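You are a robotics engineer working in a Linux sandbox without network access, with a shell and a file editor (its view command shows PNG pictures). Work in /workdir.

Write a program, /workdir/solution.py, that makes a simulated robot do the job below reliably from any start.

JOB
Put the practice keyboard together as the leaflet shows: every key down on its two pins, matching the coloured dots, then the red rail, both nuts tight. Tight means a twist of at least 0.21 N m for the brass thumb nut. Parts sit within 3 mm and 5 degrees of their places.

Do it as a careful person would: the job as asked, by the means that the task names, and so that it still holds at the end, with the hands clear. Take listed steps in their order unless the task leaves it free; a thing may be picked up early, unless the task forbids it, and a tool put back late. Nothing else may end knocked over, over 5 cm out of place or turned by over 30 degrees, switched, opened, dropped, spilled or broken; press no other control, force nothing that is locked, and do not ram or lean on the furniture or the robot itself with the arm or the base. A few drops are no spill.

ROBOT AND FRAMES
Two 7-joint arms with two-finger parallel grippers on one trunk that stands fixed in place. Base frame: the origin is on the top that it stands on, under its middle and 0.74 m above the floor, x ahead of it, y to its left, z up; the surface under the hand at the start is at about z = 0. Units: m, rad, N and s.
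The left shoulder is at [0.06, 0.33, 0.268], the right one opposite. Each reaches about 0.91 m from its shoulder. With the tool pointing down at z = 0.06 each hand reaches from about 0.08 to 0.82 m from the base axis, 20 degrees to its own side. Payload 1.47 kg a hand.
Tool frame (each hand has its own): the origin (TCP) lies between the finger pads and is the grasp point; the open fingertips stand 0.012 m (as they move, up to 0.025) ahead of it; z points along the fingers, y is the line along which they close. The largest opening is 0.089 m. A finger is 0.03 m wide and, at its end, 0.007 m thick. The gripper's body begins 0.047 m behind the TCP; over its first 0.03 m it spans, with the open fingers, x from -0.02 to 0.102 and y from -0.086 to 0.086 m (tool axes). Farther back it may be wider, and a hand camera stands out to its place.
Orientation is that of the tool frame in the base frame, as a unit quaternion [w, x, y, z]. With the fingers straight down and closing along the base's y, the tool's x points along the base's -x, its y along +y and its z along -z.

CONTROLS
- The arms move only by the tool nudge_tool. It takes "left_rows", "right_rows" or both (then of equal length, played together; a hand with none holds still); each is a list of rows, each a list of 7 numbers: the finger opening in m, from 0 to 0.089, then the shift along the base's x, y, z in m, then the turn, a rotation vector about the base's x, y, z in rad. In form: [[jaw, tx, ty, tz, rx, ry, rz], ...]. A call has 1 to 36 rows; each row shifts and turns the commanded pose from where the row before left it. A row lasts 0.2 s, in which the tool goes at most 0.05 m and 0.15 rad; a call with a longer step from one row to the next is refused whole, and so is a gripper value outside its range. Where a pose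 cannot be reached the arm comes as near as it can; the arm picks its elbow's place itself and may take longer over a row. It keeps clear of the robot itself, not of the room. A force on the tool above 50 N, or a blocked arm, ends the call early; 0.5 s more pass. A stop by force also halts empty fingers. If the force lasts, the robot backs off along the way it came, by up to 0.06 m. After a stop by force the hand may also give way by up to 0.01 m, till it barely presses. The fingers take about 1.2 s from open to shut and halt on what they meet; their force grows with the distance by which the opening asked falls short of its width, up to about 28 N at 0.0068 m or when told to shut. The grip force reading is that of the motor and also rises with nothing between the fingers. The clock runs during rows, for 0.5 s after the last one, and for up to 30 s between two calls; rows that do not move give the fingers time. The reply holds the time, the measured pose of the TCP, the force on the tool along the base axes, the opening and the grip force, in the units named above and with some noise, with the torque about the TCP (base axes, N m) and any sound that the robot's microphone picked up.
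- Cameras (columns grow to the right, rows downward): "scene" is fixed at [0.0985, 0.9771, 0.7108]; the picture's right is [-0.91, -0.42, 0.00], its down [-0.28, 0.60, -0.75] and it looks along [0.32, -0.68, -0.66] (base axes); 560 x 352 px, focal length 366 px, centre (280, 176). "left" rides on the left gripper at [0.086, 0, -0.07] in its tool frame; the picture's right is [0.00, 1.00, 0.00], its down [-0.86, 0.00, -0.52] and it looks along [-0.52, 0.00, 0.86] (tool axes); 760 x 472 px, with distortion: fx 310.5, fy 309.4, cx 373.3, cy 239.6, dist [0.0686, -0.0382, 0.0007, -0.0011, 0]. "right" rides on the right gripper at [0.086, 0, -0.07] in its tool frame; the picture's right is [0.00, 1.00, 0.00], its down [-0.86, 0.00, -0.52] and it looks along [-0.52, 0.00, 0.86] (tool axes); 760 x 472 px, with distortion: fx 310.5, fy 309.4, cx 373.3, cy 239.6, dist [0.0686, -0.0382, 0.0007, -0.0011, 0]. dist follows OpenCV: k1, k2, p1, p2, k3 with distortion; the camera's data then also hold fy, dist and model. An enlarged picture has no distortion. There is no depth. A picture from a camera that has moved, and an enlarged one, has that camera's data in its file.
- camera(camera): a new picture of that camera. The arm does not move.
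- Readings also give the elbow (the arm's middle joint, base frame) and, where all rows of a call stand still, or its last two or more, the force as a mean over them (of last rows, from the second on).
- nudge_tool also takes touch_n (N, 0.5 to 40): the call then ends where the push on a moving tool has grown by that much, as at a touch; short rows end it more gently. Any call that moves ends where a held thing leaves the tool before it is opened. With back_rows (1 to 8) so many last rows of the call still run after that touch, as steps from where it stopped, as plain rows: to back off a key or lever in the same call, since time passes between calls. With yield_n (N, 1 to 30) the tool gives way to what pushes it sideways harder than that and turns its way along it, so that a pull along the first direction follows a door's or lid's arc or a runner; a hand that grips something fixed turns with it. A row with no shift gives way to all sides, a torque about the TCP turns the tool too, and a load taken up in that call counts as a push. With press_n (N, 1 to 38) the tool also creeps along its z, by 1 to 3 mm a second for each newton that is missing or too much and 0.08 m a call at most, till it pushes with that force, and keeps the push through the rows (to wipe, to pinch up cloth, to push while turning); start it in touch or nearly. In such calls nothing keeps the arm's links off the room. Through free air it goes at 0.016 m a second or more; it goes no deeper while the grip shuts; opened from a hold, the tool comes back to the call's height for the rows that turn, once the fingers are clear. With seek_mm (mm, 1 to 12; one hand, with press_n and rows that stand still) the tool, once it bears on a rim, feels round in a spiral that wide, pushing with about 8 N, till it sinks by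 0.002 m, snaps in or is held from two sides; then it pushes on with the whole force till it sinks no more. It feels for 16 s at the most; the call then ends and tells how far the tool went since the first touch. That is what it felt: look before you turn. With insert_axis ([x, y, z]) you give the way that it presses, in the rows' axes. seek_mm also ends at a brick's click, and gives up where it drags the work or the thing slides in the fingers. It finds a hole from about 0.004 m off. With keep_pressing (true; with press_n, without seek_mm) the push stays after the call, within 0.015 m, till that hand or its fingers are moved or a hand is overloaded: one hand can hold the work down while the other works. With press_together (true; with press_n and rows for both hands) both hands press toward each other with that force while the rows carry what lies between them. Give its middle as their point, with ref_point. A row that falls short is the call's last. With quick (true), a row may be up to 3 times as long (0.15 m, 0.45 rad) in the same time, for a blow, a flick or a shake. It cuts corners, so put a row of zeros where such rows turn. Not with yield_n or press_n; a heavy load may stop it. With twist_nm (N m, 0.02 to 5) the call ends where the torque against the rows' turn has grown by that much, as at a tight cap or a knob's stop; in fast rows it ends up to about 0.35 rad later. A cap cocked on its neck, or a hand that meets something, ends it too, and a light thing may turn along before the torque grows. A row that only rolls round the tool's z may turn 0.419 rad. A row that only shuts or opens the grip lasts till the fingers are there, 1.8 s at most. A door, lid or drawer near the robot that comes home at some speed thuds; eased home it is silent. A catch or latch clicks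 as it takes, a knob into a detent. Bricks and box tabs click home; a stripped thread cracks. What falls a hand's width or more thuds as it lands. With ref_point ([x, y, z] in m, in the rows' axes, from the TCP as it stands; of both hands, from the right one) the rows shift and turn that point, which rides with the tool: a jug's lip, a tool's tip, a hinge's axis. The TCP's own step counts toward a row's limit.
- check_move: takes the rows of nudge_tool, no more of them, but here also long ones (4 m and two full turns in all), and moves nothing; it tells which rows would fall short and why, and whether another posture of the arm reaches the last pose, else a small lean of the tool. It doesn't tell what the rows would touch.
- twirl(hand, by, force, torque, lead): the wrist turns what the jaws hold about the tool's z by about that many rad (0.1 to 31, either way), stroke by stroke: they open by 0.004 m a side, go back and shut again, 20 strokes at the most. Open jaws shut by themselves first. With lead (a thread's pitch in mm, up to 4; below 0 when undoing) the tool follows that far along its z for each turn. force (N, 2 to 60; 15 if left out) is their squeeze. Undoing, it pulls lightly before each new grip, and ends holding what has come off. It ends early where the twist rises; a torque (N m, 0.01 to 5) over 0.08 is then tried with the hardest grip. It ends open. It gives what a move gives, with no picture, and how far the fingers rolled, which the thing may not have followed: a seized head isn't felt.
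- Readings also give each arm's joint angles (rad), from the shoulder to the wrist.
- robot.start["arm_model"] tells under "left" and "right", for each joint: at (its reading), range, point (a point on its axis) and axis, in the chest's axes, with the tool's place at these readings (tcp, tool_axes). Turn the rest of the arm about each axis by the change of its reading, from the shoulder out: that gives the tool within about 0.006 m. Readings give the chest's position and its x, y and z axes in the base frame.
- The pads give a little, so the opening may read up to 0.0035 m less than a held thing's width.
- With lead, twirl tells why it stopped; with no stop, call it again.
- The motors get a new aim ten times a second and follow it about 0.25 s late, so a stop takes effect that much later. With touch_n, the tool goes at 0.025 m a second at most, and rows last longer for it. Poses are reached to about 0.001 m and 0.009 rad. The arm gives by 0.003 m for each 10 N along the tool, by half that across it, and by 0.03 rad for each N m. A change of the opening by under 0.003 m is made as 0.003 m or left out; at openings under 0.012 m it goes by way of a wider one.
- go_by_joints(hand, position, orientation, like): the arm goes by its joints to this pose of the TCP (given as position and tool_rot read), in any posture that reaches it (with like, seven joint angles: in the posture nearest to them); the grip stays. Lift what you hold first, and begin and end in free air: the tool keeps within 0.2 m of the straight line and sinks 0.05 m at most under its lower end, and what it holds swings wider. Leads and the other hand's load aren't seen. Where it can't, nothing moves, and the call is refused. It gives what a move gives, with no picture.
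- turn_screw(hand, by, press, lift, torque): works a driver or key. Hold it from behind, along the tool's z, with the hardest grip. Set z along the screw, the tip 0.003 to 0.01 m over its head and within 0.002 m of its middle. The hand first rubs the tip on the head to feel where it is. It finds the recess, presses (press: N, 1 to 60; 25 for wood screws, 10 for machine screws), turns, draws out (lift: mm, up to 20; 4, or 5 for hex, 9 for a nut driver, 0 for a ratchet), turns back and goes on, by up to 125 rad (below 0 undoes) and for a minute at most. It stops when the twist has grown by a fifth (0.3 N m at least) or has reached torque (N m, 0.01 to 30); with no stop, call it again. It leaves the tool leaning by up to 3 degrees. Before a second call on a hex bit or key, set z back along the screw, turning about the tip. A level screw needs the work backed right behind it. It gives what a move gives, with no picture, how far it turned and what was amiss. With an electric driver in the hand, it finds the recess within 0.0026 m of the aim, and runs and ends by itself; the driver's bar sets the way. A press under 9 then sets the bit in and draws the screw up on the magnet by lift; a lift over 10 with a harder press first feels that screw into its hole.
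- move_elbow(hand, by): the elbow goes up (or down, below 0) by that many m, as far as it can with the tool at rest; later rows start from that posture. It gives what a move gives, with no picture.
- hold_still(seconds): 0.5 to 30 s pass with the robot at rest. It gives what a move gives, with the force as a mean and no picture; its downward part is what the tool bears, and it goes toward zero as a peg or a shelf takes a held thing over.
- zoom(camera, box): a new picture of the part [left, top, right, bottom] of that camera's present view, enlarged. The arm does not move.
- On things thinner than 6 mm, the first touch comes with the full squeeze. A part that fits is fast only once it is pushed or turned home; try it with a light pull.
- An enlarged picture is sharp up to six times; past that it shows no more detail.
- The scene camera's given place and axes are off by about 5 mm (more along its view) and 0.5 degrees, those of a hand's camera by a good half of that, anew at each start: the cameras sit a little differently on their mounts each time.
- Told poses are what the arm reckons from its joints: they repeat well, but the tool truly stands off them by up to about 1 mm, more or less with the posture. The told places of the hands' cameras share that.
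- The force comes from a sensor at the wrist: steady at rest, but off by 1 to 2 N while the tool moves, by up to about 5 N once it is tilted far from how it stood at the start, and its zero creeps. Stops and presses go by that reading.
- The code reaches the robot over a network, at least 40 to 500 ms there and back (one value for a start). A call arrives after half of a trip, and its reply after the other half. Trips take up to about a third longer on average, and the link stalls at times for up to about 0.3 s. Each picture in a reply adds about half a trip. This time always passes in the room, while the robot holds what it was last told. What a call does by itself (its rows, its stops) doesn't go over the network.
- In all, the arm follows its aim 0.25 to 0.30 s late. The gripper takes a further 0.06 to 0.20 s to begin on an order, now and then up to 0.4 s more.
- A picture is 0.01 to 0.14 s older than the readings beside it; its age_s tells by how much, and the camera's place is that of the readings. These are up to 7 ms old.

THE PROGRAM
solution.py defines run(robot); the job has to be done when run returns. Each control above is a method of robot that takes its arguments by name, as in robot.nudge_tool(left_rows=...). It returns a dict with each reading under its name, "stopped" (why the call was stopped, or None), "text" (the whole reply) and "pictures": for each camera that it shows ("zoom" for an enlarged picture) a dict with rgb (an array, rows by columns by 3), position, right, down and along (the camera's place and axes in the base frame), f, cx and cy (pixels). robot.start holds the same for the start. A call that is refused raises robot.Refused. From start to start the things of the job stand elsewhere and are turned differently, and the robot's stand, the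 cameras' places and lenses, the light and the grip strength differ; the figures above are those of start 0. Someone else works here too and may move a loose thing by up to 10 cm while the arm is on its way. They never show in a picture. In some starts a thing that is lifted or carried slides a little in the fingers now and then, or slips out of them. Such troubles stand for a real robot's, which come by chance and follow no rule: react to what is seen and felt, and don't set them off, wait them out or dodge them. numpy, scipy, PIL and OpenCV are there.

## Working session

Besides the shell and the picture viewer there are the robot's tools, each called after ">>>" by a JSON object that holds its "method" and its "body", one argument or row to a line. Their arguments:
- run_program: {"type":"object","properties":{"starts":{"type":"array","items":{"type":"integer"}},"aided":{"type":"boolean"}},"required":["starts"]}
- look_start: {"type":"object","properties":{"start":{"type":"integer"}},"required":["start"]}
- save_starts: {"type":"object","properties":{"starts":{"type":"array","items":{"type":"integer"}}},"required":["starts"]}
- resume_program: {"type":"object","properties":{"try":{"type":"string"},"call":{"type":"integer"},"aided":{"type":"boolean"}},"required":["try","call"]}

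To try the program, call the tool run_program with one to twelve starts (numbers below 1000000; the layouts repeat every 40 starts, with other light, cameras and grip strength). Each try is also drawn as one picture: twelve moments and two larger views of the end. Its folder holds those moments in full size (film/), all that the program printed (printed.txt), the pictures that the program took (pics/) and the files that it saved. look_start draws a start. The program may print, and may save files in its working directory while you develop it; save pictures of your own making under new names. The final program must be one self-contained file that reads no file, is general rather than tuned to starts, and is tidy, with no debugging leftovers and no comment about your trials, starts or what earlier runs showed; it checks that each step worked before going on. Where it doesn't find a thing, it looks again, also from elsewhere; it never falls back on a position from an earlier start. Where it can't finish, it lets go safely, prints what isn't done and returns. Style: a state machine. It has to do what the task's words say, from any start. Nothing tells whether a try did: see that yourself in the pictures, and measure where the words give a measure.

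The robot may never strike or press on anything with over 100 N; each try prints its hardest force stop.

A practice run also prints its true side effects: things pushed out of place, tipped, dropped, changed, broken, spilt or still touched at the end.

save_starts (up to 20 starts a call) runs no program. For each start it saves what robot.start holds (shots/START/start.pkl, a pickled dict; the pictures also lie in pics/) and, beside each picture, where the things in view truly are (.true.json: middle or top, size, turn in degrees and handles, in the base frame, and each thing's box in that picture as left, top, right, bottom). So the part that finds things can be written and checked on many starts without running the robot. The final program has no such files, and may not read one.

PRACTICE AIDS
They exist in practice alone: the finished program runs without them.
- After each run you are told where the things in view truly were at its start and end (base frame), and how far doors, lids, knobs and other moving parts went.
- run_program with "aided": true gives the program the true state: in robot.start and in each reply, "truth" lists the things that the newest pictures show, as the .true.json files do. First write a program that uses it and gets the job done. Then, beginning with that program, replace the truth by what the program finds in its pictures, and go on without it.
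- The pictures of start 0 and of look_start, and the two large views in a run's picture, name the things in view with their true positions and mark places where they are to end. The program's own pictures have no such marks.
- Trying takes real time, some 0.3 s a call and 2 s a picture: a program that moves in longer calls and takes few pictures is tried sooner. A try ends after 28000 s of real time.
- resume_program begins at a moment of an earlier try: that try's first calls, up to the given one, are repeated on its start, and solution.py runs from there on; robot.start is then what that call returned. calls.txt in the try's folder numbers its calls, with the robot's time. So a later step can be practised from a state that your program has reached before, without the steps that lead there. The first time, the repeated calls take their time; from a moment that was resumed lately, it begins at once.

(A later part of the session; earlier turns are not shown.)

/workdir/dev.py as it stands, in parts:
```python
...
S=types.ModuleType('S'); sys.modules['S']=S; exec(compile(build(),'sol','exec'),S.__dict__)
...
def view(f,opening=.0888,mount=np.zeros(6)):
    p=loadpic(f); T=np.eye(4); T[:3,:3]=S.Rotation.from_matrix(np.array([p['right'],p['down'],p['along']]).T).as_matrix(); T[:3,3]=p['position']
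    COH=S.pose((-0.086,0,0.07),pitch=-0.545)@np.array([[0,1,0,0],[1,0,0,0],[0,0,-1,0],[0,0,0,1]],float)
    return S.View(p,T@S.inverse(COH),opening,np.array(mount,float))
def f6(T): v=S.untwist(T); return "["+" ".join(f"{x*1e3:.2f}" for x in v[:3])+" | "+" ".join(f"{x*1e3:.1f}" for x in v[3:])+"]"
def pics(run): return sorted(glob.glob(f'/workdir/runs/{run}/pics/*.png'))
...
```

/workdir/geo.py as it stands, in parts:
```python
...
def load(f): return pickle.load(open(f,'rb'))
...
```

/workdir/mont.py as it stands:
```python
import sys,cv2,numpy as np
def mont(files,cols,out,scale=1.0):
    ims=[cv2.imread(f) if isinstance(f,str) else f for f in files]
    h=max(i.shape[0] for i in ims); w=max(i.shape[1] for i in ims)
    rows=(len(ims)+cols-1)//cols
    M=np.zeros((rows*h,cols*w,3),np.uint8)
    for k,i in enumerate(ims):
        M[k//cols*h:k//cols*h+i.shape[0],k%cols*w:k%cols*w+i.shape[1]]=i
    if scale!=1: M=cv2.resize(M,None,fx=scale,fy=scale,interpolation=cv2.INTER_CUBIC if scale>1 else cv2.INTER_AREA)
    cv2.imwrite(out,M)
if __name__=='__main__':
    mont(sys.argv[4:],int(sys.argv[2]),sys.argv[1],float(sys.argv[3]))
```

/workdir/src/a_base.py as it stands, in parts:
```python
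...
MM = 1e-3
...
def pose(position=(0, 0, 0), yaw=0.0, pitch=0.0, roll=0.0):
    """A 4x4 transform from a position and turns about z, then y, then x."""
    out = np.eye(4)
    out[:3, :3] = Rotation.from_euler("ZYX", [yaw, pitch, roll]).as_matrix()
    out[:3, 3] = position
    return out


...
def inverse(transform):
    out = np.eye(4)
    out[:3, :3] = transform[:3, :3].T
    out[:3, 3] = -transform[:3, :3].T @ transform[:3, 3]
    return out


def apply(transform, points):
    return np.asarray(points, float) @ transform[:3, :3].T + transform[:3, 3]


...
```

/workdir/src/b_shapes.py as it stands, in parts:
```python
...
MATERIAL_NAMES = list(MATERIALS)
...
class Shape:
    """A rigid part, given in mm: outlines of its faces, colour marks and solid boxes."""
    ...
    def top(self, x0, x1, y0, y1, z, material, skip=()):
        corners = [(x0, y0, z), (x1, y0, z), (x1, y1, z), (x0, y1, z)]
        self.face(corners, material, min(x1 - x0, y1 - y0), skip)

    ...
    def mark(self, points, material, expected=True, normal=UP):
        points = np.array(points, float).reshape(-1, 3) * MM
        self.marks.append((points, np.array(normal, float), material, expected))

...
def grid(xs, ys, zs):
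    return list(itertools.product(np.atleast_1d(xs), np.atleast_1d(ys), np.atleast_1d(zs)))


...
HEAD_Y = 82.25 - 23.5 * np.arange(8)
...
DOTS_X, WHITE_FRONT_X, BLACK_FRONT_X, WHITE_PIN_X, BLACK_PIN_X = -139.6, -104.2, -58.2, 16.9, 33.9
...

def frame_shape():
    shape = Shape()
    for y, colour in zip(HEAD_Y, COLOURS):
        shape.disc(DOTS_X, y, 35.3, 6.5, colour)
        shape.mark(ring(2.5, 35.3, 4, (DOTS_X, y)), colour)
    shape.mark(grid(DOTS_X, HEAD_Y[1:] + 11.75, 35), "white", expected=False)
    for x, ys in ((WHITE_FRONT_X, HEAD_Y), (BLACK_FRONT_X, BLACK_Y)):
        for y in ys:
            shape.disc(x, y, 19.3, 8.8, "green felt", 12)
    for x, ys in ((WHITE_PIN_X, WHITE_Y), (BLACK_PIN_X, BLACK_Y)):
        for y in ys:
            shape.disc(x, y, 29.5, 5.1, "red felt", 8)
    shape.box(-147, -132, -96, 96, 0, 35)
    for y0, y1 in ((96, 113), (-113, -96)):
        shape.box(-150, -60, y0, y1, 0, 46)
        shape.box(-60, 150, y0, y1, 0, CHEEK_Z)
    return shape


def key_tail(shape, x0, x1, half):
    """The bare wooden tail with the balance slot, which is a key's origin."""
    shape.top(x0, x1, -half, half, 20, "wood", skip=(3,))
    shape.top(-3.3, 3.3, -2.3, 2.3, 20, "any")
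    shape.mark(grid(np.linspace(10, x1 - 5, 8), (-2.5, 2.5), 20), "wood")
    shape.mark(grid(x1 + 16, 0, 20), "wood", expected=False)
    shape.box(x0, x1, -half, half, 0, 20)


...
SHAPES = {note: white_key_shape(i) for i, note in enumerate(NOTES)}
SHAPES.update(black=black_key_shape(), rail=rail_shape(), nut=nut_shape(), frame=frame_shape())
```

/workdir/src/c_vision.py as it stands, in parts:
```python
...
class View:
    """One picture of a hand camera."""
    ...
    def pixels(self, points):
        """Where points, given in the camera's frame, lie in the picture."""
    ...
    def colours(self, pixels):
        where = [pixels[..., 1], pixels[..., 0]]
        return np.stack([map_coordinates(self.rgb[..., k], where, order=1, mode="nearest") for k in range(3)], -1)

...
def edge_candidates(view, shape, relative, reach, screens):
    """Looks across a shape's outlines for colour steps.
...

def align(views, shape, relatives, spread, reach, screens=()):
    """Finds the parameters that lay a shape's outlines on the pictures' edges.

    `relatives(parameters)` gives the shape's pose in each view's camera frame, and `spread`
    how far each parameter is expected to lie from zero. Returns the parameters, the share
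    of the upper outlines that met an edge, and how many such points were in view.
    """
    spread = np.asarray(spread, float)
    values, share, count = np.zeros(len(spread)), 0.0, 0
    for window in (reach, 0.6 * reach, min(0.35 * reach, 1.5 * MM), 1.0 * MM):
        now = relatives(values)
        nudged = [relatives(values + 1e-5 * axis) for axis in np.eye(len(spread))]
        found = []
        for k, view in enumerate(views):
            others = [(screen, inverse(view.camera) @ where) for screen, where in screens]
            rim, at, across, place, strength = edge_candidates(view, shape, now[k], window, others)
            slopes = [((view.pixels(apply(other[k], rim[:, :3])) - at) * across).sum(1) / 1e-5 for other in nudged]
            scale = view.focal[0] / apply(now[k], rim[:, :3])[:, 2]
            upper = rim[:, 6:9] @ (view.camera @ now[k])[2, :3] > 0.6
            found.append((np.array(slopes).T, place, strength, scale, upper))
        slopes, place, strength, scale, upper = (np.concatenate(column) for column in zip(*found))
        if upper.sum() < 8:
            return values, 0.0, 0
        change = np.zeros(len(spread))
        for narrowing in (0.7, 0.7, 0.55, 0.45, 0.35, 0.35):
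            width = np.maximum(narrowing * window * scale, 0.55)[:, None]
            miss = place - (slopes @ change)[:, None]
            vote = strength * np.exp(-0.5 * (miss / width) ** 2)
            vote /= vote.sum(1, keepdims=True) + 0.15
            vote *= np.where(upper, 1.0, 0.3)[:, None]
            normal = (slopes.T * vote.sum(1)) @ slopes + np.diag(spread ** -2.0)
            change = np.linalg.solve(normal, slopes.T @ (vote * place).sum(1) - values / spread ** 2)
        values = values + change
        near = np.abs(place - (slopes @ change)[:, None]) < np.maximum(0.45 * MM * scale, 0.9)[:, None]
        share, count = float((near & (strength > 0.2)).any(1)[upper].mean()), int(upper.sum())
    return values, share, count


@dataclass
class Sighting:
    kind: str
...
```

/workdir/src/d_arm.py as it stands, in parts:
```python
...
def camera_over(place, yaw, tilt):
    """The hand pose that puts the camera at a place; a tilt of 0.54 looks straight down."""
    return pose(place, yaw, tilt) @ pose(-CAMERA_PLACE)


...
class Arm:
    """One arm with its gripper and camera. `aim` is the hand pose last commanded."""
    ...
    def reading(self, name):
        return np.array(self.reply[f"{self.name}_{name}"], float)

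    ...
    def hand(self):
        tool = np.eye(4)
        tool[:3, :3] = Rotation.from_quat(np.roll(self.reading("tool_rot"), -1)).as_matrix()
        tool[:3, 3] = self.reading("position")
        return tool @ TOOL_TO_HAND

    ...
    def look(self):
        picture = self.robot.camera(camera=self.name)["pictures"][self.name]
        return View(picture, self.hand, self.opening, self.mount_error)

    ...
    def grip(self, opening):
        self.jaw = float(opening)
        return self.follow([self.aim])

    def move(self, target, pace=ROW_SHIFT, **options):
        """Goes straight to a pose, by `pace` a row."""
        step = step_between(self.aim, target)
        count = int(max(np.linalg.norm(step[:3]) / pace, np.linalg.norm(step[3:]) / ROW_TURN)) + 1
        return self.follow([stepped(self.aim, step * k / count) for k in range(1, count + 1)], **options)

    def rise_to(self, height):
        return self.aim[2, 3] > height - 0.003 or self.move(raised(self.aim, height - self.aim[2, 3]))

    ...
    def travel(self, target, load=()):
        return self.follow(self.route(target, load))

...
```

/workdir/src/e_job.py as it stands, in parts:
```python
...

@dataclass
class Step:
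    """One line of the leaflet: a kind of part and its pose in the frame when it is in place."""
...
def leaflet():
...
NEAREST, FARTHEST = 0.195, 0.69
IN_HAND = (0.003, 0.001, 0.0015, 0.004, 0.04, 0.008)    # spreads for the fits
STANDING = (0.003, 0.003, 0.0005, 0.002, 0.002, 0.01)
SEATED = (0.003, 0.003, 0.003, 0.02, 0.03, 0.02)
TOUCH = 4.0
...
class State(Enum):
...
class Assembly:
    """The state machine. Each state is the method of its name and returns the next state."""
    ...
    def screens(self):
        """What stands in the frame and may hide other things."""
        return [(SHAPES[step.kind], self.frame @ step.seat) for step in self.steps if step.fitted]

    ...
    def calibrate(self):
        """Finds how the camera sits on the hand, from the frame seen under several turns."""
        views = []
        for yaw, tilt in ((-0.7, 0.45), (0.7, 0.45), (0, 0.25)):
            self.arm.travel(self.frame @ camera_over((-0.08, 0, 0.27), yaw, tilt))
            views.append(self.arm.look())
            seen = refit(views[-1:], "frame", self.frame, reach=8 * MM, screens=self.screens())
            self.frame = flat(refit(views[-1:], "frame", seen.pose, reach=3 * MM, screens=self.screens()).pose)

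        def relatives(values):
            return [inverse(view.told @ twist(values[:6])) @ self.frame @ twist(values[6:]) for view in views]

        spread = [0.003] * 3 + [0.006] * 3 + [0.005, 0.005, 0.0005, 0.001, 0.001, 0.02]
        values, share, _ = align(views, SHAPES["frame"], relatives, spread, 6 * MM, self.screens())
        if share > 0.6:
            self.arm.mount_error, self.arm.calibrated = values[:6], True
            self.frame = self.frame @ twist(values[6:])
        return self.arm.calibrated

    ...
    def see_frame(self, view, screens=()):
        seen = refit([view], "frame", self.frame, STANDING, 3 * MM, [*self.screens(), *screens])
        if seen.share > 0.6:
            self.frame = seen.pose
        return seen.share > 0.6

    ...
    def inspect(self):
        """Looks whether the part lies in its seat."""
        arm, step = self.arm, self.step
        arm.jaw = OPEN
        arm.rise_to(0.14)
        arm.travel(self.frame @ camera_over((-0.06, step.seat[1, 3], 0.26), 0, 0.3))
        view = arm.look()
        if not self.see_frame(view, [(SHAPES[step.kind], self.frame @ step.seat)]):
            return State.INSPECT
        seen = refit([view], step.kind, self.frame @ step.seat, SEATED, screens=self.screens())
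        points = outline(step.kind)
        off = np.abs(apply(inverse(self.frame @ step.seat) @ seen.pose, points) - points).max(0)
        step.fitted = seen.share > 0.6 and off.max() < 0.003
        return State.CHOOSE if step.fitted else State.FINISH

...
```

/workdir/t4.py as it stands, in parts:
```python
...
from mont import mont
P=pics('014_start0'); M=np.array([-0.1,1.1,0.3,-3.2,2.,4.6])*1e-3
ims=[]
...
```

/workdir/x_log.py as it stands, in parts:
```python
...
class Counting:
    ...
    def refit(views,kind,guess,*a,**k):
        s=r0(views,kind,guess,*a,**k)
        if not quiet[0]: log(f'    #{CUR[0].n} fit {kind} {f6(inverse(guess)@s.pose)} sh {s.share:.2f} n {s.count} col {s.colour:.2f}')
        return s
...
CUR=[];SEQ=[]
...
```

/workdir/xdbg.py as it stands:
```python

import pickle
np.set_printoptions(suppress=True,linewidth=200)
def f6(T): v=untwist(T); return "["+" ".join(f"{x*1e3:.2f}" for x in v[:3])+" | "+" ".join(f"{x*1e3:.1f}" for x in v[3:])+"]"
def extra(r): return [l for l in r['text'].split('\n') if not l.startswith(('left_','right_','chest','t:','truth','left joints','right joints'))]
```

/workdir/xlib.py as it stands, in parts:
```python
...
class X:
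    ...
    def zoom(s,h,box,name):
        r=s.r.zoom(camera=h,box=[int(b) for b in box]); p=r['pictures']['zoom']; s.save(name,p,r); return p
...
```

View /workdir/v/a.png

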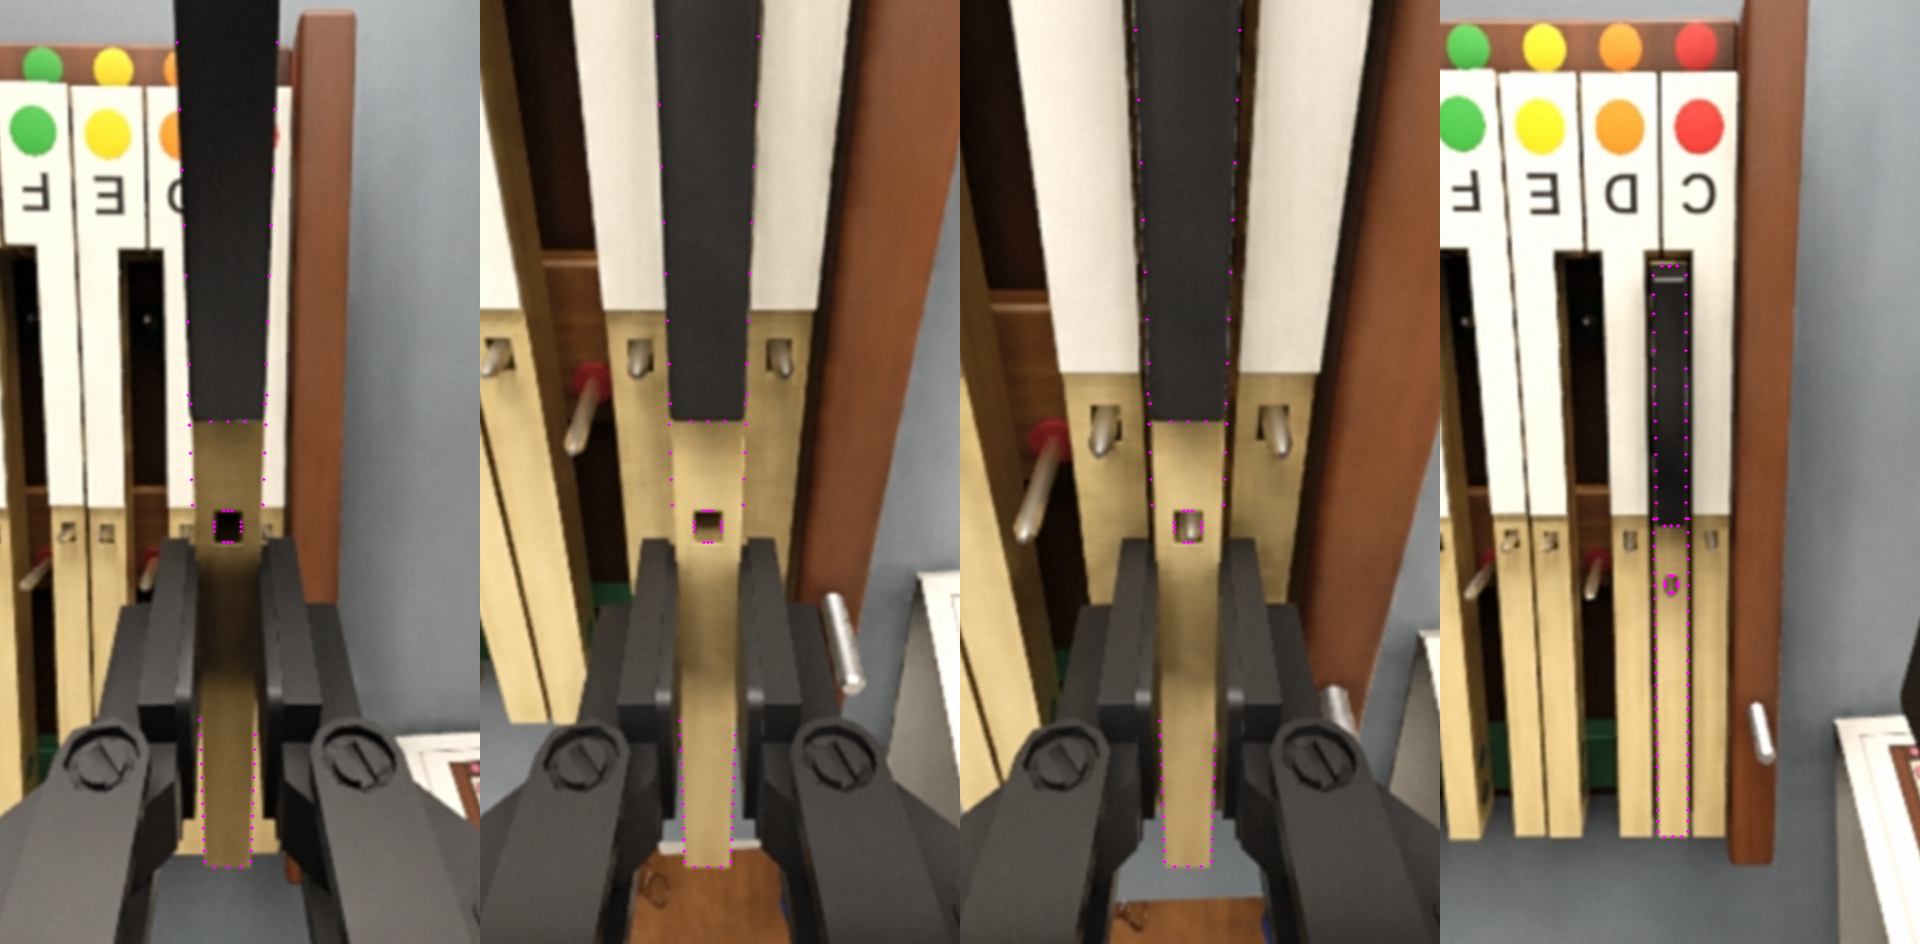

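```bash
cd /workdir && cat > t5.py <<'EOF'
from dev import *
from collections import defaultdict
P=[f for f in pics('014_start0') if 'left' in f][6:]; M=np.array([-0.1,1.1,0.3,-3.2,2.,4.6])*1e-3
res=defaultdict(list)
G={'black':[S.pose((.37,.372,0),-.045),S.pose((.418,.456,0),0),S.pose((.4008,.2773,0),-.02)],'top C':[S.pose((.4015,.4245,0),-.01)]}
for f in P[:-12]:
    v=view(f,.0888,M)
    if v.camera[2,3]>.3: continue
    v2=view(f,.02,M); v.clear&=v2.clear
    for kind in G:
      for g in G[kind]:
        s=S.refit([v],kind,g,reach=.003)
        if s.share<.8 or s.count<50: continue
        rel=S.inverse(v.camera)@s.pose
        rim,at,across,place,st=S.edge_candidates(v,S.SHAPES[kind],rel,.002,[])
        inward=v.pixels(S.apply(rel,rim[:,:3]+1e-3*np.cross(rim[:,6:9],rim[:,3:6])))-at; sc=np.abs((inward*across).sum(1))
        eye=S.inverse(rel)[:3,3]
        for r,p,w,k in zip(rim,place,st,sc):
            if w[0]>.3 and r[8]>.9:
                side=abs(r[3])>.9
                far=side and (eye[1]-r[1])*np.sign(r[1])<-.02
                key=(kind,S.MATERIAL_NAMES[int(r[9])],('side far' if far else 'side near' if abs(eye[1])>.02 else 'side above',round(abs(r[1])*1e3,1)) if side else ('end',round(r[0]*1e3,1)) if abs(r[4])>.99 else 'o')
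                res[key].append(p[0]/k)
for k in sorted(res,key=str): print(k,len(res[k]),np.round(np.percentile(res[k],[25,50,75]),2))
print()
F0=S.pose((.411,.0935,0),-.065); L=S.leaflet()
log=open('runs/014_start0/log.txt').read()
EOF
python3 t5.py; grep "fit frame" runs/014_start0/log.txt | tail -22
```

```text
('black', 'any', ('end', np.float64(-3.3))) 85 [-0.26 -0.16 -0.09]
('black', 'any', ('end', np.float64(3.3))) 87 [-0.36 -0.14 -0.04]
('black', 'any', ('side far', np.float64(2.3))) 84 [-0.01  0.03  0.13]
('black', 'any', ('side near', np.float64(2.3))) 90 [-0.16 -0.03  0.07]
('black', 'black', ('end', np.float64(-106.0))) 13 [-0.66 -0.21 -0.05]
('black', 'black', ('end', np.float64(-27.0))) 68 [-0.02  0.07  0.19]
('black', 'black', ('side far', np.float64(4.7))) 279 [-0.16 -0.05  0.03]
('black', 'black', ('side near', np.float64(4.7))) 287 [0.04 0.16 0.29]
('black', 'wood', ('end', np.float64(108.0))) 39 [-0.53 -0.42 -0.34]
('black', 'wood', ('side far', np.float64(5.9))) 666 [-0.3  -0.23 -0.13]
('black', 'wood', ('side near', np.float64(5.9))) 647 [-0.22 -0.13 -0.07]
('top C', 'any', ('end', np.float64(-3.3))) 16 [-0.16 -0.04  0.35]
('top C', 'any', ('end', np.float64(3.3))) 16 [-0.7  -0.51 -0.18]
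('top C', 'any', ('side far', np.float64(2.3))) 15 [-0.2  -0.04 -0.02]
('top C', 'any', ('side near', np.float64(2.3))) 18 [0.01 0.12 0.2 ]
('top C', 'pink', 'o') 46 [-0.23  0.06  0.3 ]
('top C', 'pink', ('end', np.float64(-123.7))) 6 [0.14 0.25 0.61]
('top C', 'pink', ('end', np.float64(-138.3))) 4 [-0.33 -0.24 -0.17]
('top C', 'pink', ('side far', np.float64(6.7))) 10 [0.12 0.22 0.33]
('top C', 'pink', ('side far', np.float64(7.3))) 5 [0.11 0.15 0.24]
('top C', 'pink', ('side near', np.float64(6.7))) 14 [-0.23 -0.08  0.09]
('top C', 'pink', ('side near', np.float64(7.3))) 7 [-0.04  0.04  0.12]
('top C', 'white', ('end', np.float64(-10.0))) 21 [-0.45 -0.28 -0.  ]
('top C', 'white', ('end', np.float64(-145.0))) 16 [-0.18 -0.04  0.18]
('top C', 'white', ('side far', np.float64(11.2))) 120 [-0.22 -0.14 -0.08]
('top C', 'white', ('side near', np.float64(11.2))) 169 [-0.08 -0.    0.1 ]
('top C', 'wood', ('end', np.float64(125.0))) 15 [-0.49 -0.35 -0.24]
('top C', 'wood', ('side far', np.float64(11.2))) 101 [-0.32 -0.25 -0.17]
('top C', 'wood', ('side near', np.float64(11.2))) 146 [-0.17 -0.07 -0.02]

    #58 fit frame [-2.71 1.67 -0.36 | 0.0 -0.4 -2.2] sh 0.89 n 365 col 0.94
    #58 fit frame [-0.02 -0.00 -0.15 | 0.0 0.3 -0.0] sh 0.90 n 365 col 0.94
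    #60 fit frame [0.70 -2.57 -0.07 | -0.6 -0.2 -1.6] sh 0.88 n 369 col 0.94
    #60 fit frame [-0.00 -0.01 -0.03 | -0.5 -0.0 0.0] sh 0.88 n 369 col 0.94
    #62 fit frame [-0.87 0.90 -0.23 | -0.4 -0.2 -0.2] sh 0.89 n 369 col 0.94
    #62 fit frame [-0.02 -0.00 -0.10 | -0.4 0.3 0.0] sh 0.89 n 369 col 0.94
    #72 fit frame [-0.07 0.21 -0.02 | -0.5 -0.4 0.8] sh 0.82 n 285 col 0.01
    #81 fit frame [0.03 -0.85 0.06 | -0.8 -0.3 -1.8] sh 0.80 n 337 col 0.94
    #91 fit frame [0.03 0.60 -0.02 | -0.2 -0.4 0.9] sh 0.79 n 251 col 0.01
    #100 fit frame [0.13 0.16 -0.03 | -0.7 -0.2 0.3] sh 0.80 n 316 col 0.94
    #112 fit frame [0.36 -0.46 0.27 | 0.2 0.1 7.0] sh 0.79 n 229 col 0.01
    #121 fit frame [0.05 0.08 0.09 | -0.1 0.2 -0.6] sh 0.79 n 294 col 0.94
    #133 fit frame [-0.44 0.38 -0.14 | 0.1 -0.3 -5.8] sh 0.74 n 195 col 0.01
    #142 fit frame [0.05 -0.17 -0.18 | 0.3 -0.1 -1.6] sh 0.78 n 258 col 0.94
    #154 fit frame [-0.02 -0.33 0.20 | 0.1 0.5 8.6] sh 0.71 n 157 col 0.01
    #163 fit frame [-0.08 -0.04 0.01 | 0.1 -0.1 -1.2] sh 0.73 n 228 col 0.94
    #176 fit frame [0.09 0.79 -0.08 | 0.1 -0.1 -5.4] sh 0.67 n 122 col 0.01
    #185 fit frame [-0.00 -0.10 -0.31 | 0.6 -0.1 -0.9] sh 0.77 n 184 col 0.94
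    #195 fit frame [0.17 0.72 0.08 | 0.1 0.1 2.0] sh 0.61 n 109 col 0.00
    #204 fit frame [-0.19 -0.62 -0.11 | 0.3 0.2 -2.1] sh 0.73 n 160 col 0.94
    #214 fit frame [-0.13 -0.80 0.21 | -0.4 0.4 -1.3] sh 0.66 n 114 col 0.00
    #223 fit frame [-0.20 0.36 -0.20 | -0.2 0.2 0.2] sh 0.72 n 159 col 0.94
```

```bash
cd /workdir && python3 - <<'EOF'
s=open('src/c_vision.py').read()
old=s[s.index("def align("):s.index("@dataclass\nclass Sighting")]
new='''def align(views, shape, relatives, spread, reach, screens=()):
    """Finds the parameters that lay a shape's outlines on the pictures' edges.

    `relatives(parameters)` gives the shape's pose in each view's camera frame, and `spread`
    how far each parameter is expected to lie from zero. Blur and shadow may swell each
    material's outline a little. Returns the parameters, the share of the upper outlines
    that met an edge, and how many such points were in view.
    """
    size, materials = len(spread), np.unique(shape.rim[:, 9])
    spread = np.r_[spread, np.full(len(materials), 0.25 * MM)]
    values, share, count = np.zeros(len(spread)), 0.0, 0
    for window in (reach, 0.6 * reach, min(0.35 * reach, 1.5 * MM), 1.0 * MM):
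        values[size:] = 0
        now = relatives(values[:size])
        nudged = [relatives(values[:size] + 1e-5 * axis) for axis in np.eye(size)]
        found = []
        for k, view in enumerate(views):
            others = [(screen, inverse(view.camera) @ where) for screen, where in screens]
            rim, at, across, place, strength = edge_candidates(view, shape, now[k], window, others)
            slopes = [((view.pixels(apply(other[k], rim[:, :3])) - at) * across).sum(1) / 1e-5 for other in nudged]
            scale = view.focal[0] / apply(now[k], rim[:, :3])[:, 2]
            slopes += [scale * (rim[:, 9] == material) for material in materials]
            upper = rim[:, 6:9] @ (view.camera @ now[k])[2, :3] > 0.6
            found.append((np.array(slopes).T, place, strength, scale, upper))
        slopes, place, strength, scale, upper = (np.concatenate(column) for column in zip(*found))
        if upper.sum() < 8:
            return values[:size], 0.0, 0
        change = np.zeros(len(spread))
        for narrowing in (0.7, 0.7, 0.55, 0.45, 0.35, 0.35):
            width = np.maximum(narrowing * window * scale, 0.55)[:, None]
            miss = place - (slopes @ change)[:, None]
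            vote = strength * np.exp(-0.5 * (miss / width) ** 2)
            vote /= vote.sum(1, keepdims=True) + 0.15
            vote *= np.where(upper, 1.0, 0.3)[:, None]
            normal = (slopes.T * vote.sum(1)) @ slopes + np.diag(spread ** -2.0)
            change = np.linalg.solve(normal, slopes.T @ (vote * place).sum(1) - values / spread ** 2)
        values = values + change
        near = np.abs(place - (slopes @ change)[:, None]) < np.maximum(0.45 * MM * scale, 0.9)[:, None]
        share, count = float((near & (strength > 0.2)).any(1)[upper].mean()), int(upper.sum())
    return values[:size], share, count


'''
s=s.replace(old,new); open('src/c_vision.py','w').write(s)
s=open('src/b_shapes.py').read()
s=s.replace('shape.top(x0, x1, -half, half, 20, "wood", skip=(3,))','shape.top(x0, x1 - 0.3, 0.15 - half, half - 0.15, 20, "wood", skip=(3,))')
s=s.replace('''def frame_shape():
    shape = Shape()
''','''def dots_shape():
    """The row of coloured dots, which stays in sight when the keys are in."""
    shape = Shape()
''').replace('''    shape.mark(grid(DOTS_X, HEAD_Y[1:] + 11.75, 35), "white", expected=False)
''','''    shape.mark(grid(DOTS_X, HEAD_Y[1:] + 11.75, 35), "white", expected=False)
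    return shape


def frame_shape():
    shape = dots_shape()
''').replace("frame=frame_shape())","frame=frame_shape(), dots=dots_shape())")
open('src/b_shapes.py','w').write(s)
s=open('src/e_job.py').read()
s=s.replace('''        for yaw, tilt in ((-0.7, 0.45), (0.7, 0.45), (0, 0.25)):
            self.arm.travel(self.frame @ camera_over((-0.08, 0, 0.27), yaw, tilt))
''','''        for place, yaw, tilt in (((-0.13, 0.09, 0.27), -0.6, 0.3), ((-0.13, -0.09, 0.27), 0.6, 0.3),
                                 ((-0.02, 0, 0.27), 0, 0.5), ((-0.14, 0, 0.23), 0, 0.05)):
            self.arm.travel(self.frame @ camera_over(place, yaw, tilt))
''')
s=s.replace('''        seen = refit([view], "frame", self.frame, STANDING, 3 * MM, [*self.screens(), *screens])
''','''        refit([view], "frame", self.frame, STANDING, 3 * MM, [*self.screens(), *screens])
        seen = refit([view], "dots", self.frame, STANDING, 3 * MM, [*self.screens(), *screens])
''')
s=s.replace('''        arm.travel(self.frame @ camera_over((-0.06, step.seat[1, 3], 0.26), 0, 0.3))''','''        aside = step.seat[1, 3] - np.copysign(0.11, step.seat[1, 3])
        arm.travel(self.frame @ camera_over((-0.06, aside, 0.25), 0, 0.3))''')
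s=s.replace("STANDING = (0.003, 0.003, 0.0005, 0.002, 0.002, 0.01)","STANDING = (0.003, 0.003, 0.0005, 0.001, 0.001, 0.01)")
s=s.replace("SEATED = (0.003, 0.003, 0.003, 0.02, 0.03, 0.02)","SEATED = (0.001, 0.0003, 0.003, 0.003, 0.03, 0.003)")
s=s.replace("IN_HAND = (0.003, 0.001, 0.0015, 0.004, 0.04, 0.008)","IN_HAND = (0.002, 0.001, 0.001, 0.004, 0.03, 0.008)")
open('src/e_job.py','w').write(s)
EOF
cp x_log.py x_nut.py; cat >> x_nut.py <<'EOF'
def tighten(self):
    a=self.arm
    log('at',f6(inverse(self.frame@self.seat)@a.hand@self.held),a.reading('force'),a.reply['text'])
    for by in (3.0,6.3,12,31,31,31):
        a.reply=self.robot.twirl(hand=a.name,by=by,lead=1.0,torque=0.25)
        log('twirl',by,'t',a.reply['t'],f6(inverse(self.frame@self.seat)@a.hand@self.held),a.reading('force'),a.reading('ft_torque'),a.opening,a.reading('joint angles'),[k for k in a.reply if not k.startswith(('left_','right_'))])
        a.look()
        if a.reply['stopped']: break
    a.aim=a.hand
    return State.RELEASE
Assembly.tighten=tighten
def run(robot):
    r=Counting(robot); CUR.append(r); A=Assembly(r); A.steps=A.steps[13:]; A.run()
EOF
python3 dev.py x_nut.py
```

```text
(no output)
```

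>>> {"method": "run_program", "body": {
  "starts": [0],
  "aided": true
}}

```text
start 0: the program ran to its end; ended at 87 s after 64 calls; force stops 2, the hardest at 50 N; side effects: none; picture: runs/015_start0/film.png
truly, at the start (base frame, m): key frame middle [0.411, 0.094, 0.042], turned -94.0 degrees; white c key middle [0.483, -0.362, 0.011], turned 99.0 degrees; white d key middle [0.375, 0.323, 0.011], turned -89.0 degrees; white e key middle [0.382, -0.067, 0.011], turned -90.0 degrees; white f key middle [0.42, -0.282, 0.011], turned -88.0 degrees; white g key middle [0.39, 0.244, 0.011], turned -90.0 degrees; white a key middle [0.386, -0.165, 0.011], turned -91.0 degrees; white b key middle [0.302, 0.547, 0.011], turned -115.0 degrees; white top c key middle [0.39, 0.425, 0.011], turned -90.0 degrees; black key middle [0.398, 0.278, 0.017], turned -91.0 degrees; black key middle [0.367, 0.373, 0.017], turned -92.0 degrees; black key middle [0.416, 0.458, 0.017], turned -90.0 degrees; black key middle [0.462, -0.109, 0.017], turned -89.0 degrees; black key middle [0.188, -0.209, 0.017], turned 94.0 degrees; key stop rail middle [0.177, 0.101, 0.007], turned 88.0 degrees; brass thumb nut middle [0.133, 0.146, 0.008], turned -93.0 degrees
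truly, at the end (base frame, m): key frame middle [0.411, 0.094, 0.042], turned -94.0 degrees; white c key middle [0.483, -0.362, 0.011], turned 99.0 degrees; white d key middle [0.375, 0.323, 0.011], turned -89.0 degrees; white e key middle [0.382, -0.067, 0.011], turned -90.0 degrees; white f key middle [0.42, -0.282, 0.011], turned -88.0 degrees; white g key middle [0.39, 0.244, 0.011], turned -90.0 degrees; white a key middle [0.386, -0.165, 0.011], turned -91.0 degrees; white b key middle [0.302, 0.547, 0.011], turned -115.0 degrees; white top c key middle [0.39, 0.425, 0.011], turned -90.0 degrees; black key middle [0.398, 0.278, 0.017], turned -91.0 degrees; black key middle [0.367, 0.373, 0.017], turned -92.0 degrees; black key middle [0.416, 0.458, 0.017], turned -90.0 degrees; black key middle [0.462, -0.109, 0.017], turned -89.0 degrees; black key middle [0.188, -0.209, 0.017], turned 94.0 degrees; key stop rail middle [0.232, 0.066, 0.007], turned 91.0 degrees; brass thumb nut middle [0.133, 0.146, 0.008], turned -93.0 degrees
Not done: red rail
Not done: thumb nut 1
Not done: thumb nut 2
```

```bash
cd /workdir && cut -c1-400 runs/015_start0/log.txt
```

```text
survey call 0 t 0  
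    frame 0.408 0.093 -4 0.93 0.94 ; nut 0.131 0.145 -0 0.93 0.98 ; nut 0.661 0.436 -0 0.68 0.42 ; rail 0.181 0.097 -92 0.95 0.99 ; nut 0.196 -0.136 0 1.00 0.97
choose call 20 t 34.5  right
    #23 fit frame [1.46 1.58 -0.06 | -0.9 0.4 1.0] sh 0.85 n 372 col 0.94
    #23 fit frame [-0.00 -0.02 -0.05 | -0.6 0.3 0.0] sh 0.85 n 372 col 0.94
    #25 fit frame [0.37 -2.40 -0.31 | -1.1 -1.7 -0.7] sh 0.86 n 374 col 0.94
    #25 fit frame [0.03 0.02 -0.10 | -0.5 -0.8 -0.2] sh 0.87 n 374 col 0.94
    #27 fit frame [-0.65 1.00 0.09 | -0.5 0.4 1.3] sh 0.83 n 388 col 0.94
    #27 fit frame [0.00 -0.00 0.04 | -0.3 0.1 0.1] sh 0.83 n 388 col 0.94
    #29 fit frame [0.34 0.21 -0.55 | -1.3 0.9 -1.2] sh 0.88 n 388 col 0.24
    #29 fit frame [-0.02 -0.03 -0.19 | -1.0 1.2 -0.1] sh 0.90 n 388 col 0.24
    mount [-0.7  1.5 -0.1 -2.3  4.4  2.4]
locate call 29 t 48.0 red rail left
    #31 detect rail [178.89 100.17 -0.25 | -1.0 1.0 1535.9] 0.85 130 0.99 ; [178.89 100.17 -0.25 | -1.0 -1.0 -1605.7] 0.85 130 0.99 ; [177.68 65.04 -0.02 | -0.0 0.0 1535.7] 0.58 130 0.62 ; [177.60 62.55 -0.02 | -0.0 -0.0 -1606.1] 0.57 130 0.62
grasp call 31 t 51.9 red rail left
    #33 fit rail [0.00 -1.48 0.00 | 0.0 0.0 2.9] sh 0.00 n 126 col 0.00
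    F [-0.3  0.1  0.2] [-0.01 -0.04  0.  ] w 0.0292 held 
choose call 33 t 53.8 red rail left
    mount [-0.7  1.5 -0.1 -2.3  4.4  2.4]
locate call 34 t 55.5 red rail left
    #36 detect rail [232.91 73.04 -0.03 | 0.5 0.3 1592.9] 0.68 130 0.99 ; [232.91 73.03 -0.03 | -0.3 0.5 -1548.7] 0.68 130 0.99 ; [233.42 50.32 -0.04 | -0.4 0.4 -1549.3] 0.65 130 0.99 ; [233.72 36.69 -0.04 | 0.4 0.4 1591.8] 0.60 130 0.62
choose call 36 t 57.0 red rail left
    mount [-0.7  1.5 -0.1 -2.3  4.4  2.4]
locate call 36 t 57.0 red rail left
    #38 detect rail [233.35 64.57 -0.32 | -1.0 -1.1 -1549.3] 0.87 130 0.99 ; [233.35 64.57 -0.32 | -1.1 1.0 1592.3] 0.87 130 0.99 ; [234.00 35.32 -0.02 | 0.0 0.0 -1549.4] 0.60 130 0.62 ; [234.12 30.12 -0.02 | 0.0 -0.0 1592.3] 0.58 130 0.62
grasp call 38 t 58.8 red rail left
    #40 fit rail [1.74 0.24 -0.66 | -0.1 2.8 -1.1] sh 0.83 n 130 col 0.97
      ! 42 nudge_tool stopped in row 3 (left hand): the force on the tool passed its limit at 50 N (the readings are from after the stop); the commanded pose is now the measured one ['stops so far: 1, the hardest at 50 N', 'stopped in row 3 (left hand): the force on the tool passed its limit at 50 N (the readings are from after the stop); the commanded pose is now the measured one']
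    F [-0.4  0.5  1.9] [-0.05 -0.09  0.01] w 0.0296 held 
choose call 42 t 63.0 red rail left
      ! 43 nudge_tool None ['stops so far: 1, the hardest at 50 N']
    mount [-0.7  1.5 -0.1 -2.3  4.4  2.4]
locate call 43 t 64.5 red rail left
      ! 44 nudge_tool None ['stops so far: 1, the hardest at 50 N']
    #45 detect rail [233.32 64.46 -0.29 | -1.1 1.1 1592.1] 0.88 130 0.99 ; [233.32 64.46 -0.29 | -1.0 -1.1 -1549.5] 0.88 130 0.99 ; [233.65 50.05 -0.02 | 0.0 -0.0 -1550.2] 0.67 130 0.99 ; [233.77 44.42 -0.02 | -0.0 0.0 1591.4] 0.63 130 0.62
grasp call 45 t 65.9 red rail left
      ! 46 nudge_tool None ['stops so far: 1, the hardest at 50 N']
    #47 fit rail [-1.70 -0.09 -0.38 | 0.0 -1.8 -0.6] sh 0.78 n 130 col 0.97
      ! 48 nudge_tool None ['stops so far: 1, the hardest at 50 N']
      ! 49 nudge_tool stopped in row 3 (left hand): the force on the tool changed by as much as was asked; the commanded pose now lies on the row's line, as far along as the tool got ['stops so far: 1, the hardest at 50 N', "stopped in row 3 (left hand): the force on the tool changed by as much as was asked; the commanded pose now lies on the row's line, as far along as the tool got"]
    F [-0.6  1.4  2.4] [-0.05 -0.09  0.03] w 0.0292 held 
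choose call 49 t 70.3 red rail left
      ! 50 nudge_tool None ['stops so far: 1, the hardest at 50 N']
    mount [-0.7  1.5 -0.1 -2.3  4.4  2.4]
locate call 50 t 71.8 red rail left
      ! 51 nudge_tool None ['stops so far: 1, the hardest at 50 N']
    #52 detect rail [233.36 64.67 -0.26 | -0.9 0.9 1592.1] 0.87 130 0.99 ; [233.36 64.67 -0.26 | -0.9 -0.9 -1549.5] 0.87 130 0.99 ; [233.68 50.08 -0.02 | 0.0 0.0 -1549.7] 0.67 130 0.99 ; [233.79 45.14 -0.02 | 0.0 -0.0 1592.1] 0.63 130 0.62
grasp call 52 t 73.2 red rail left
      ! 53 nudge_tool None ['stops so far: 1, the hardest at 50 N']
    #54 fit rail [2.01 0.47 -0.45 | -0.0 1.8 -1.5] sh 0.84 n 130 col 0.97
      ! 55 nudge_tool None ['stops so far: 1, the hardest at 50 N']
      ! 56 nudge_tool stopped in row 3 (left hand): the force on the tool passed its limit at 50 N (the readings are from after the stop); the commanded pose is now the measured one ['stops so far: 2, the hardest at 50 N', 'stopped in row 3 (left hand): the force on the tool passed its limit at 50 N (the readings are from after the stop); the commanded pose is now the measured one']
    F [-0.3  0.1  0.9] [-0.06 -0.05 -0.01] w 0.0292 held 
choose call 56 t 77.5 red rail left
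      ! 57 nudge_tool None ['stops so far: 2, the hardest at 50 N']
    mount [-0.7  1.5 -0.1 -2.3  4.4  2.4]
locate call 57 t 78.9 red rail left
      ! 58 nudge_tool None ['stops so far: 2, the hardest at 50 N']
    #59 detect rail [233.48 64.78 -0.26 | -0.9 0.9 1591.4] 0.87 130 0.99 ; [233.48 64.78 -0.26 | -0.9 -0.9 -1550.1] 0.87 130 0.99 ; [234.02 38.72 -0.02 | 0.0 -0.0 1591.9] 0.60 130 0.87 ; [234.16 32.09 -0.02 | 0.0 0.0 -1549.7] 0.58 130 0.62
grasp call 59 t 80.4 red rail left
      ! 60 nudge_tool None ['stops so far: 2, the hardest at 50 N']
    #61 fit rail [1.17 0.18 -0.58 | -0.0 2.5 -0.0] sh 0.87 n 130 col 0.97
      ! 62 nudge_tool None ['stops so far: 2, the hardest at 50 N']
      ! 63 nudge_tool stopped in row 3 (left hand): the force on the tool changed by as much as was asked; the commanded pose now lies on the row's line, as far along as the tool got ['stops so far: 2, the hardest at 50 N', "stopped in row 3 (left hand): the force on the tool changed by as much as was asked; the commanded pose now lies on the row's line, as far along as the tool got"]
    F [-0.6  0.6  0.8] [-0.06 -0.08  0.01] w 0.0288 held 
choose call 63 t 85.3 red rail left
      ! 64 nudge_tool None ['stops so far: 2, the hardest at 50 N']
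    mount [-0.7  1.5 -0.1 -2.3  4.4  2.4]
finish call 64 t 86.8 red rail left
```

```bash
cd /workdir && python3 -c "
from dev import *
from mont import mont
P=pics('015_start0')
mont(P[-4:-2],2,'v/a.png',1)"
```

```text
(no output)
```

View /workdir/v/a.png

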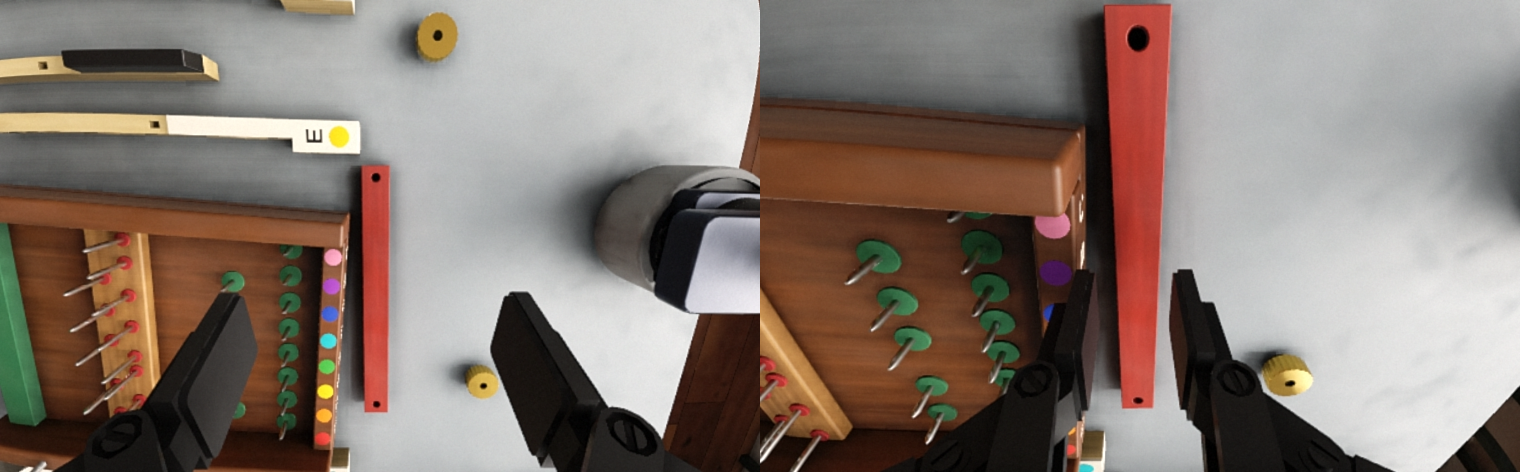

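```bash
cd /workdir && cat xdbg.py > x_prof.py; cat >> x_prof.py <<'EOF'
def run(robot):
    L,R=[Arm(robot,n) for n in('left','right')]
    for a in (L,R): a.rise_to(.37)
    L.travel(pose((.40,.16,.30),-np.pi/2))
    R.travel(pose((.40,-.25,.36),np.pi/2))
    R.move(camera_over((.40,-.18,.33),np.pi/2,.545-np.pi/2+.25))
    print(f6(R.hand),extra(R.reply))
    def shot(name,box):
        p=robot.zoom(camera='right',box=box)['pictures']['zoom']; pickle.dump((dict(p),L.hand,L.opening),open(name+'.pkl','wb'))
    R.look()
    for o in (.019,.03,.04):
        L.grip(o); shot(f'a{int(o*1e3)}',[230,220,530,406])
    L.grip(.019); L.travel(pose((.40,.16,.30),0)); shot('b',[230,220,530,406])
    L.travel(pose((.40,.16,.30),np.pi/2)); shot('c',[230,220,530,406])
EOF
python3 dev.py x_prof.py
```

```text
(no output)
```

>>> {"method": "run_program", "body": {
  "starts": [0],
  "aided": true
}}

```text
start 0: the program ran to its end; ended at 38 s after 17 calls; force stops 0; side effects: none; picture: runs/016_start0/film.png
truly, at the start (base frame, m): key frame middle [0.411, 0.094, 0.042], turned -94.0 degrees; white c key middle [0.483, -0.362, 0.011], turned 99.0 degrees; white d key middle [0.375, 0.323, 0.011], turned -89.0 degrees; white e key middle [0.382, -0.067, 0.011], turned -90.0 degrees; white f key middle [0.42, -0.282, 0.011], turned -88.0 degrees; white g key middle [0.39, 0.244, 0.011], turned -90.0 degrees; white a key middle [0.386, -0.165, 0.011], turned -91.0 degrees; white b key middle [0.302, 0.547, 0.011], turned -115.0 degrees; white top c key middle [0.39, 0.425, 0.011], turned -90.0 degrees; black key middle [0.398, 0.278, 0.017], turned -91.0 degrees; black key middle [0.367, 0.373, 0.017], turned -92.0 degrees; black key middle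 [0.416, 0.458, 0.017], turned -90.0 degrees; black key middle [0.462, -0.109, 0.017], turned -89.0 degrees; black key middle [0.188, -0.209, 0.017], turned 94.0 degrees; key stop rail middle [0.177, 0.101, 0.007], turned 88.0 degrees; brass thumb nut middle [0.133, 0.146, 0.008], turned -93.0 degrees
truly, at the end (base frame, m): key frame middle [0.411, 0.094, 0.042], turned -94.0 degrees; white c key middle [0.483, -0.362, 0.011], turned 99.0 degrees; white d key middle [0.375, 0.323, 0.011], turned -89.0 degrees; white e key middle [0.382, -0.067, 0.011], turned -90.0 degrees; white f key middle [0.42, -0.282, 0.011], turned -88.0 degrees; white g key middle [0.39, 0.244, 0.011], turned -90.0 degrees; white a key middle [0.386, -0.165, 0.011], turned -91.0 degrees; white b key middle [0.302, 0.547, 0.011], turned -115.0 degrees; white top c key middle [0.39, 0.425, 0.011], turned -90.0 degrees; black key middle [0.398, 0.278, 0.017], turned -91.0 degrees; black key middle [0.367, 0.373, 0.017], turned -92.0 degrees; black key middle [0.416, 0.458, 0.017], turned -90.0 degrees; black key middle [0.462, -0.109, 0.017], turned -89.0 degrees; black key middle [0.188, -0.209, 0.017], turned 94.0 degrees; key stop rail middle [0.177, 0.101, 0.007], turned 88.0 degrees; brass thumb nut middle [0.133, 0.146, 0.008], turned -93.0 degrees
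[400.10 -70.30 339.90 | 601.2 -605.7 1488.2] []
```

```bash
cd /workdir && cat > t6.py <<'EOF'
from dev import *
from mont import mont
ims=[]
for n,ax in (('a19',1),('a40',1),('b',0)):
    p,H,o=pickle.load(open(f'runs/016_start0/{n}.pkl','rb'))
    v=S.View(p,np.eye(4),.02,np.array([1.2,-2.2,.5,-1.1,3,-4.6])*1e-3)
    s=5; u=np.arange(-60*s,60*s)/s if ax else np.arange(-125*s,50*s)/s; z=np.arange(110*s,-35*s,-1)/s
    U,Z=np.meshgrid(u,z); pts=np.zeros(U.shape+(3,)); pts[...,ax]=U; pts[...,2]=Z
    im=np.clip(v.colours(v.pixels(S.apply(S.inverse(v.camera)@H,pts*1e-3))),0,255); im=(255*(im/255)**.6).astype(np.uint8)[...,::-1].copy()
    for k in range(-120,120,10):
        x=int((k-u[0])*s); y=int((z[0]-k)*s)
        cv2.line(im,(x,0),(x,999),(0,255,255),1) if k%20==0 else 0; cv2.line(im,(0,y),(999,y),(0,255,255),1) if k%20==0 else 0
        cv2.putText(im,str(k),(x,12),0,.4,(0,0,255)); cv2.putText(im,str(k),(0,y),0,.4,(0,0,255))
    ims.append(im); print(o)
cv2.imwrite('v/a.png',np.hstack(ims))
EOF
python3 t6.py
```

```text
0.0191
0.0403
0.0191
```

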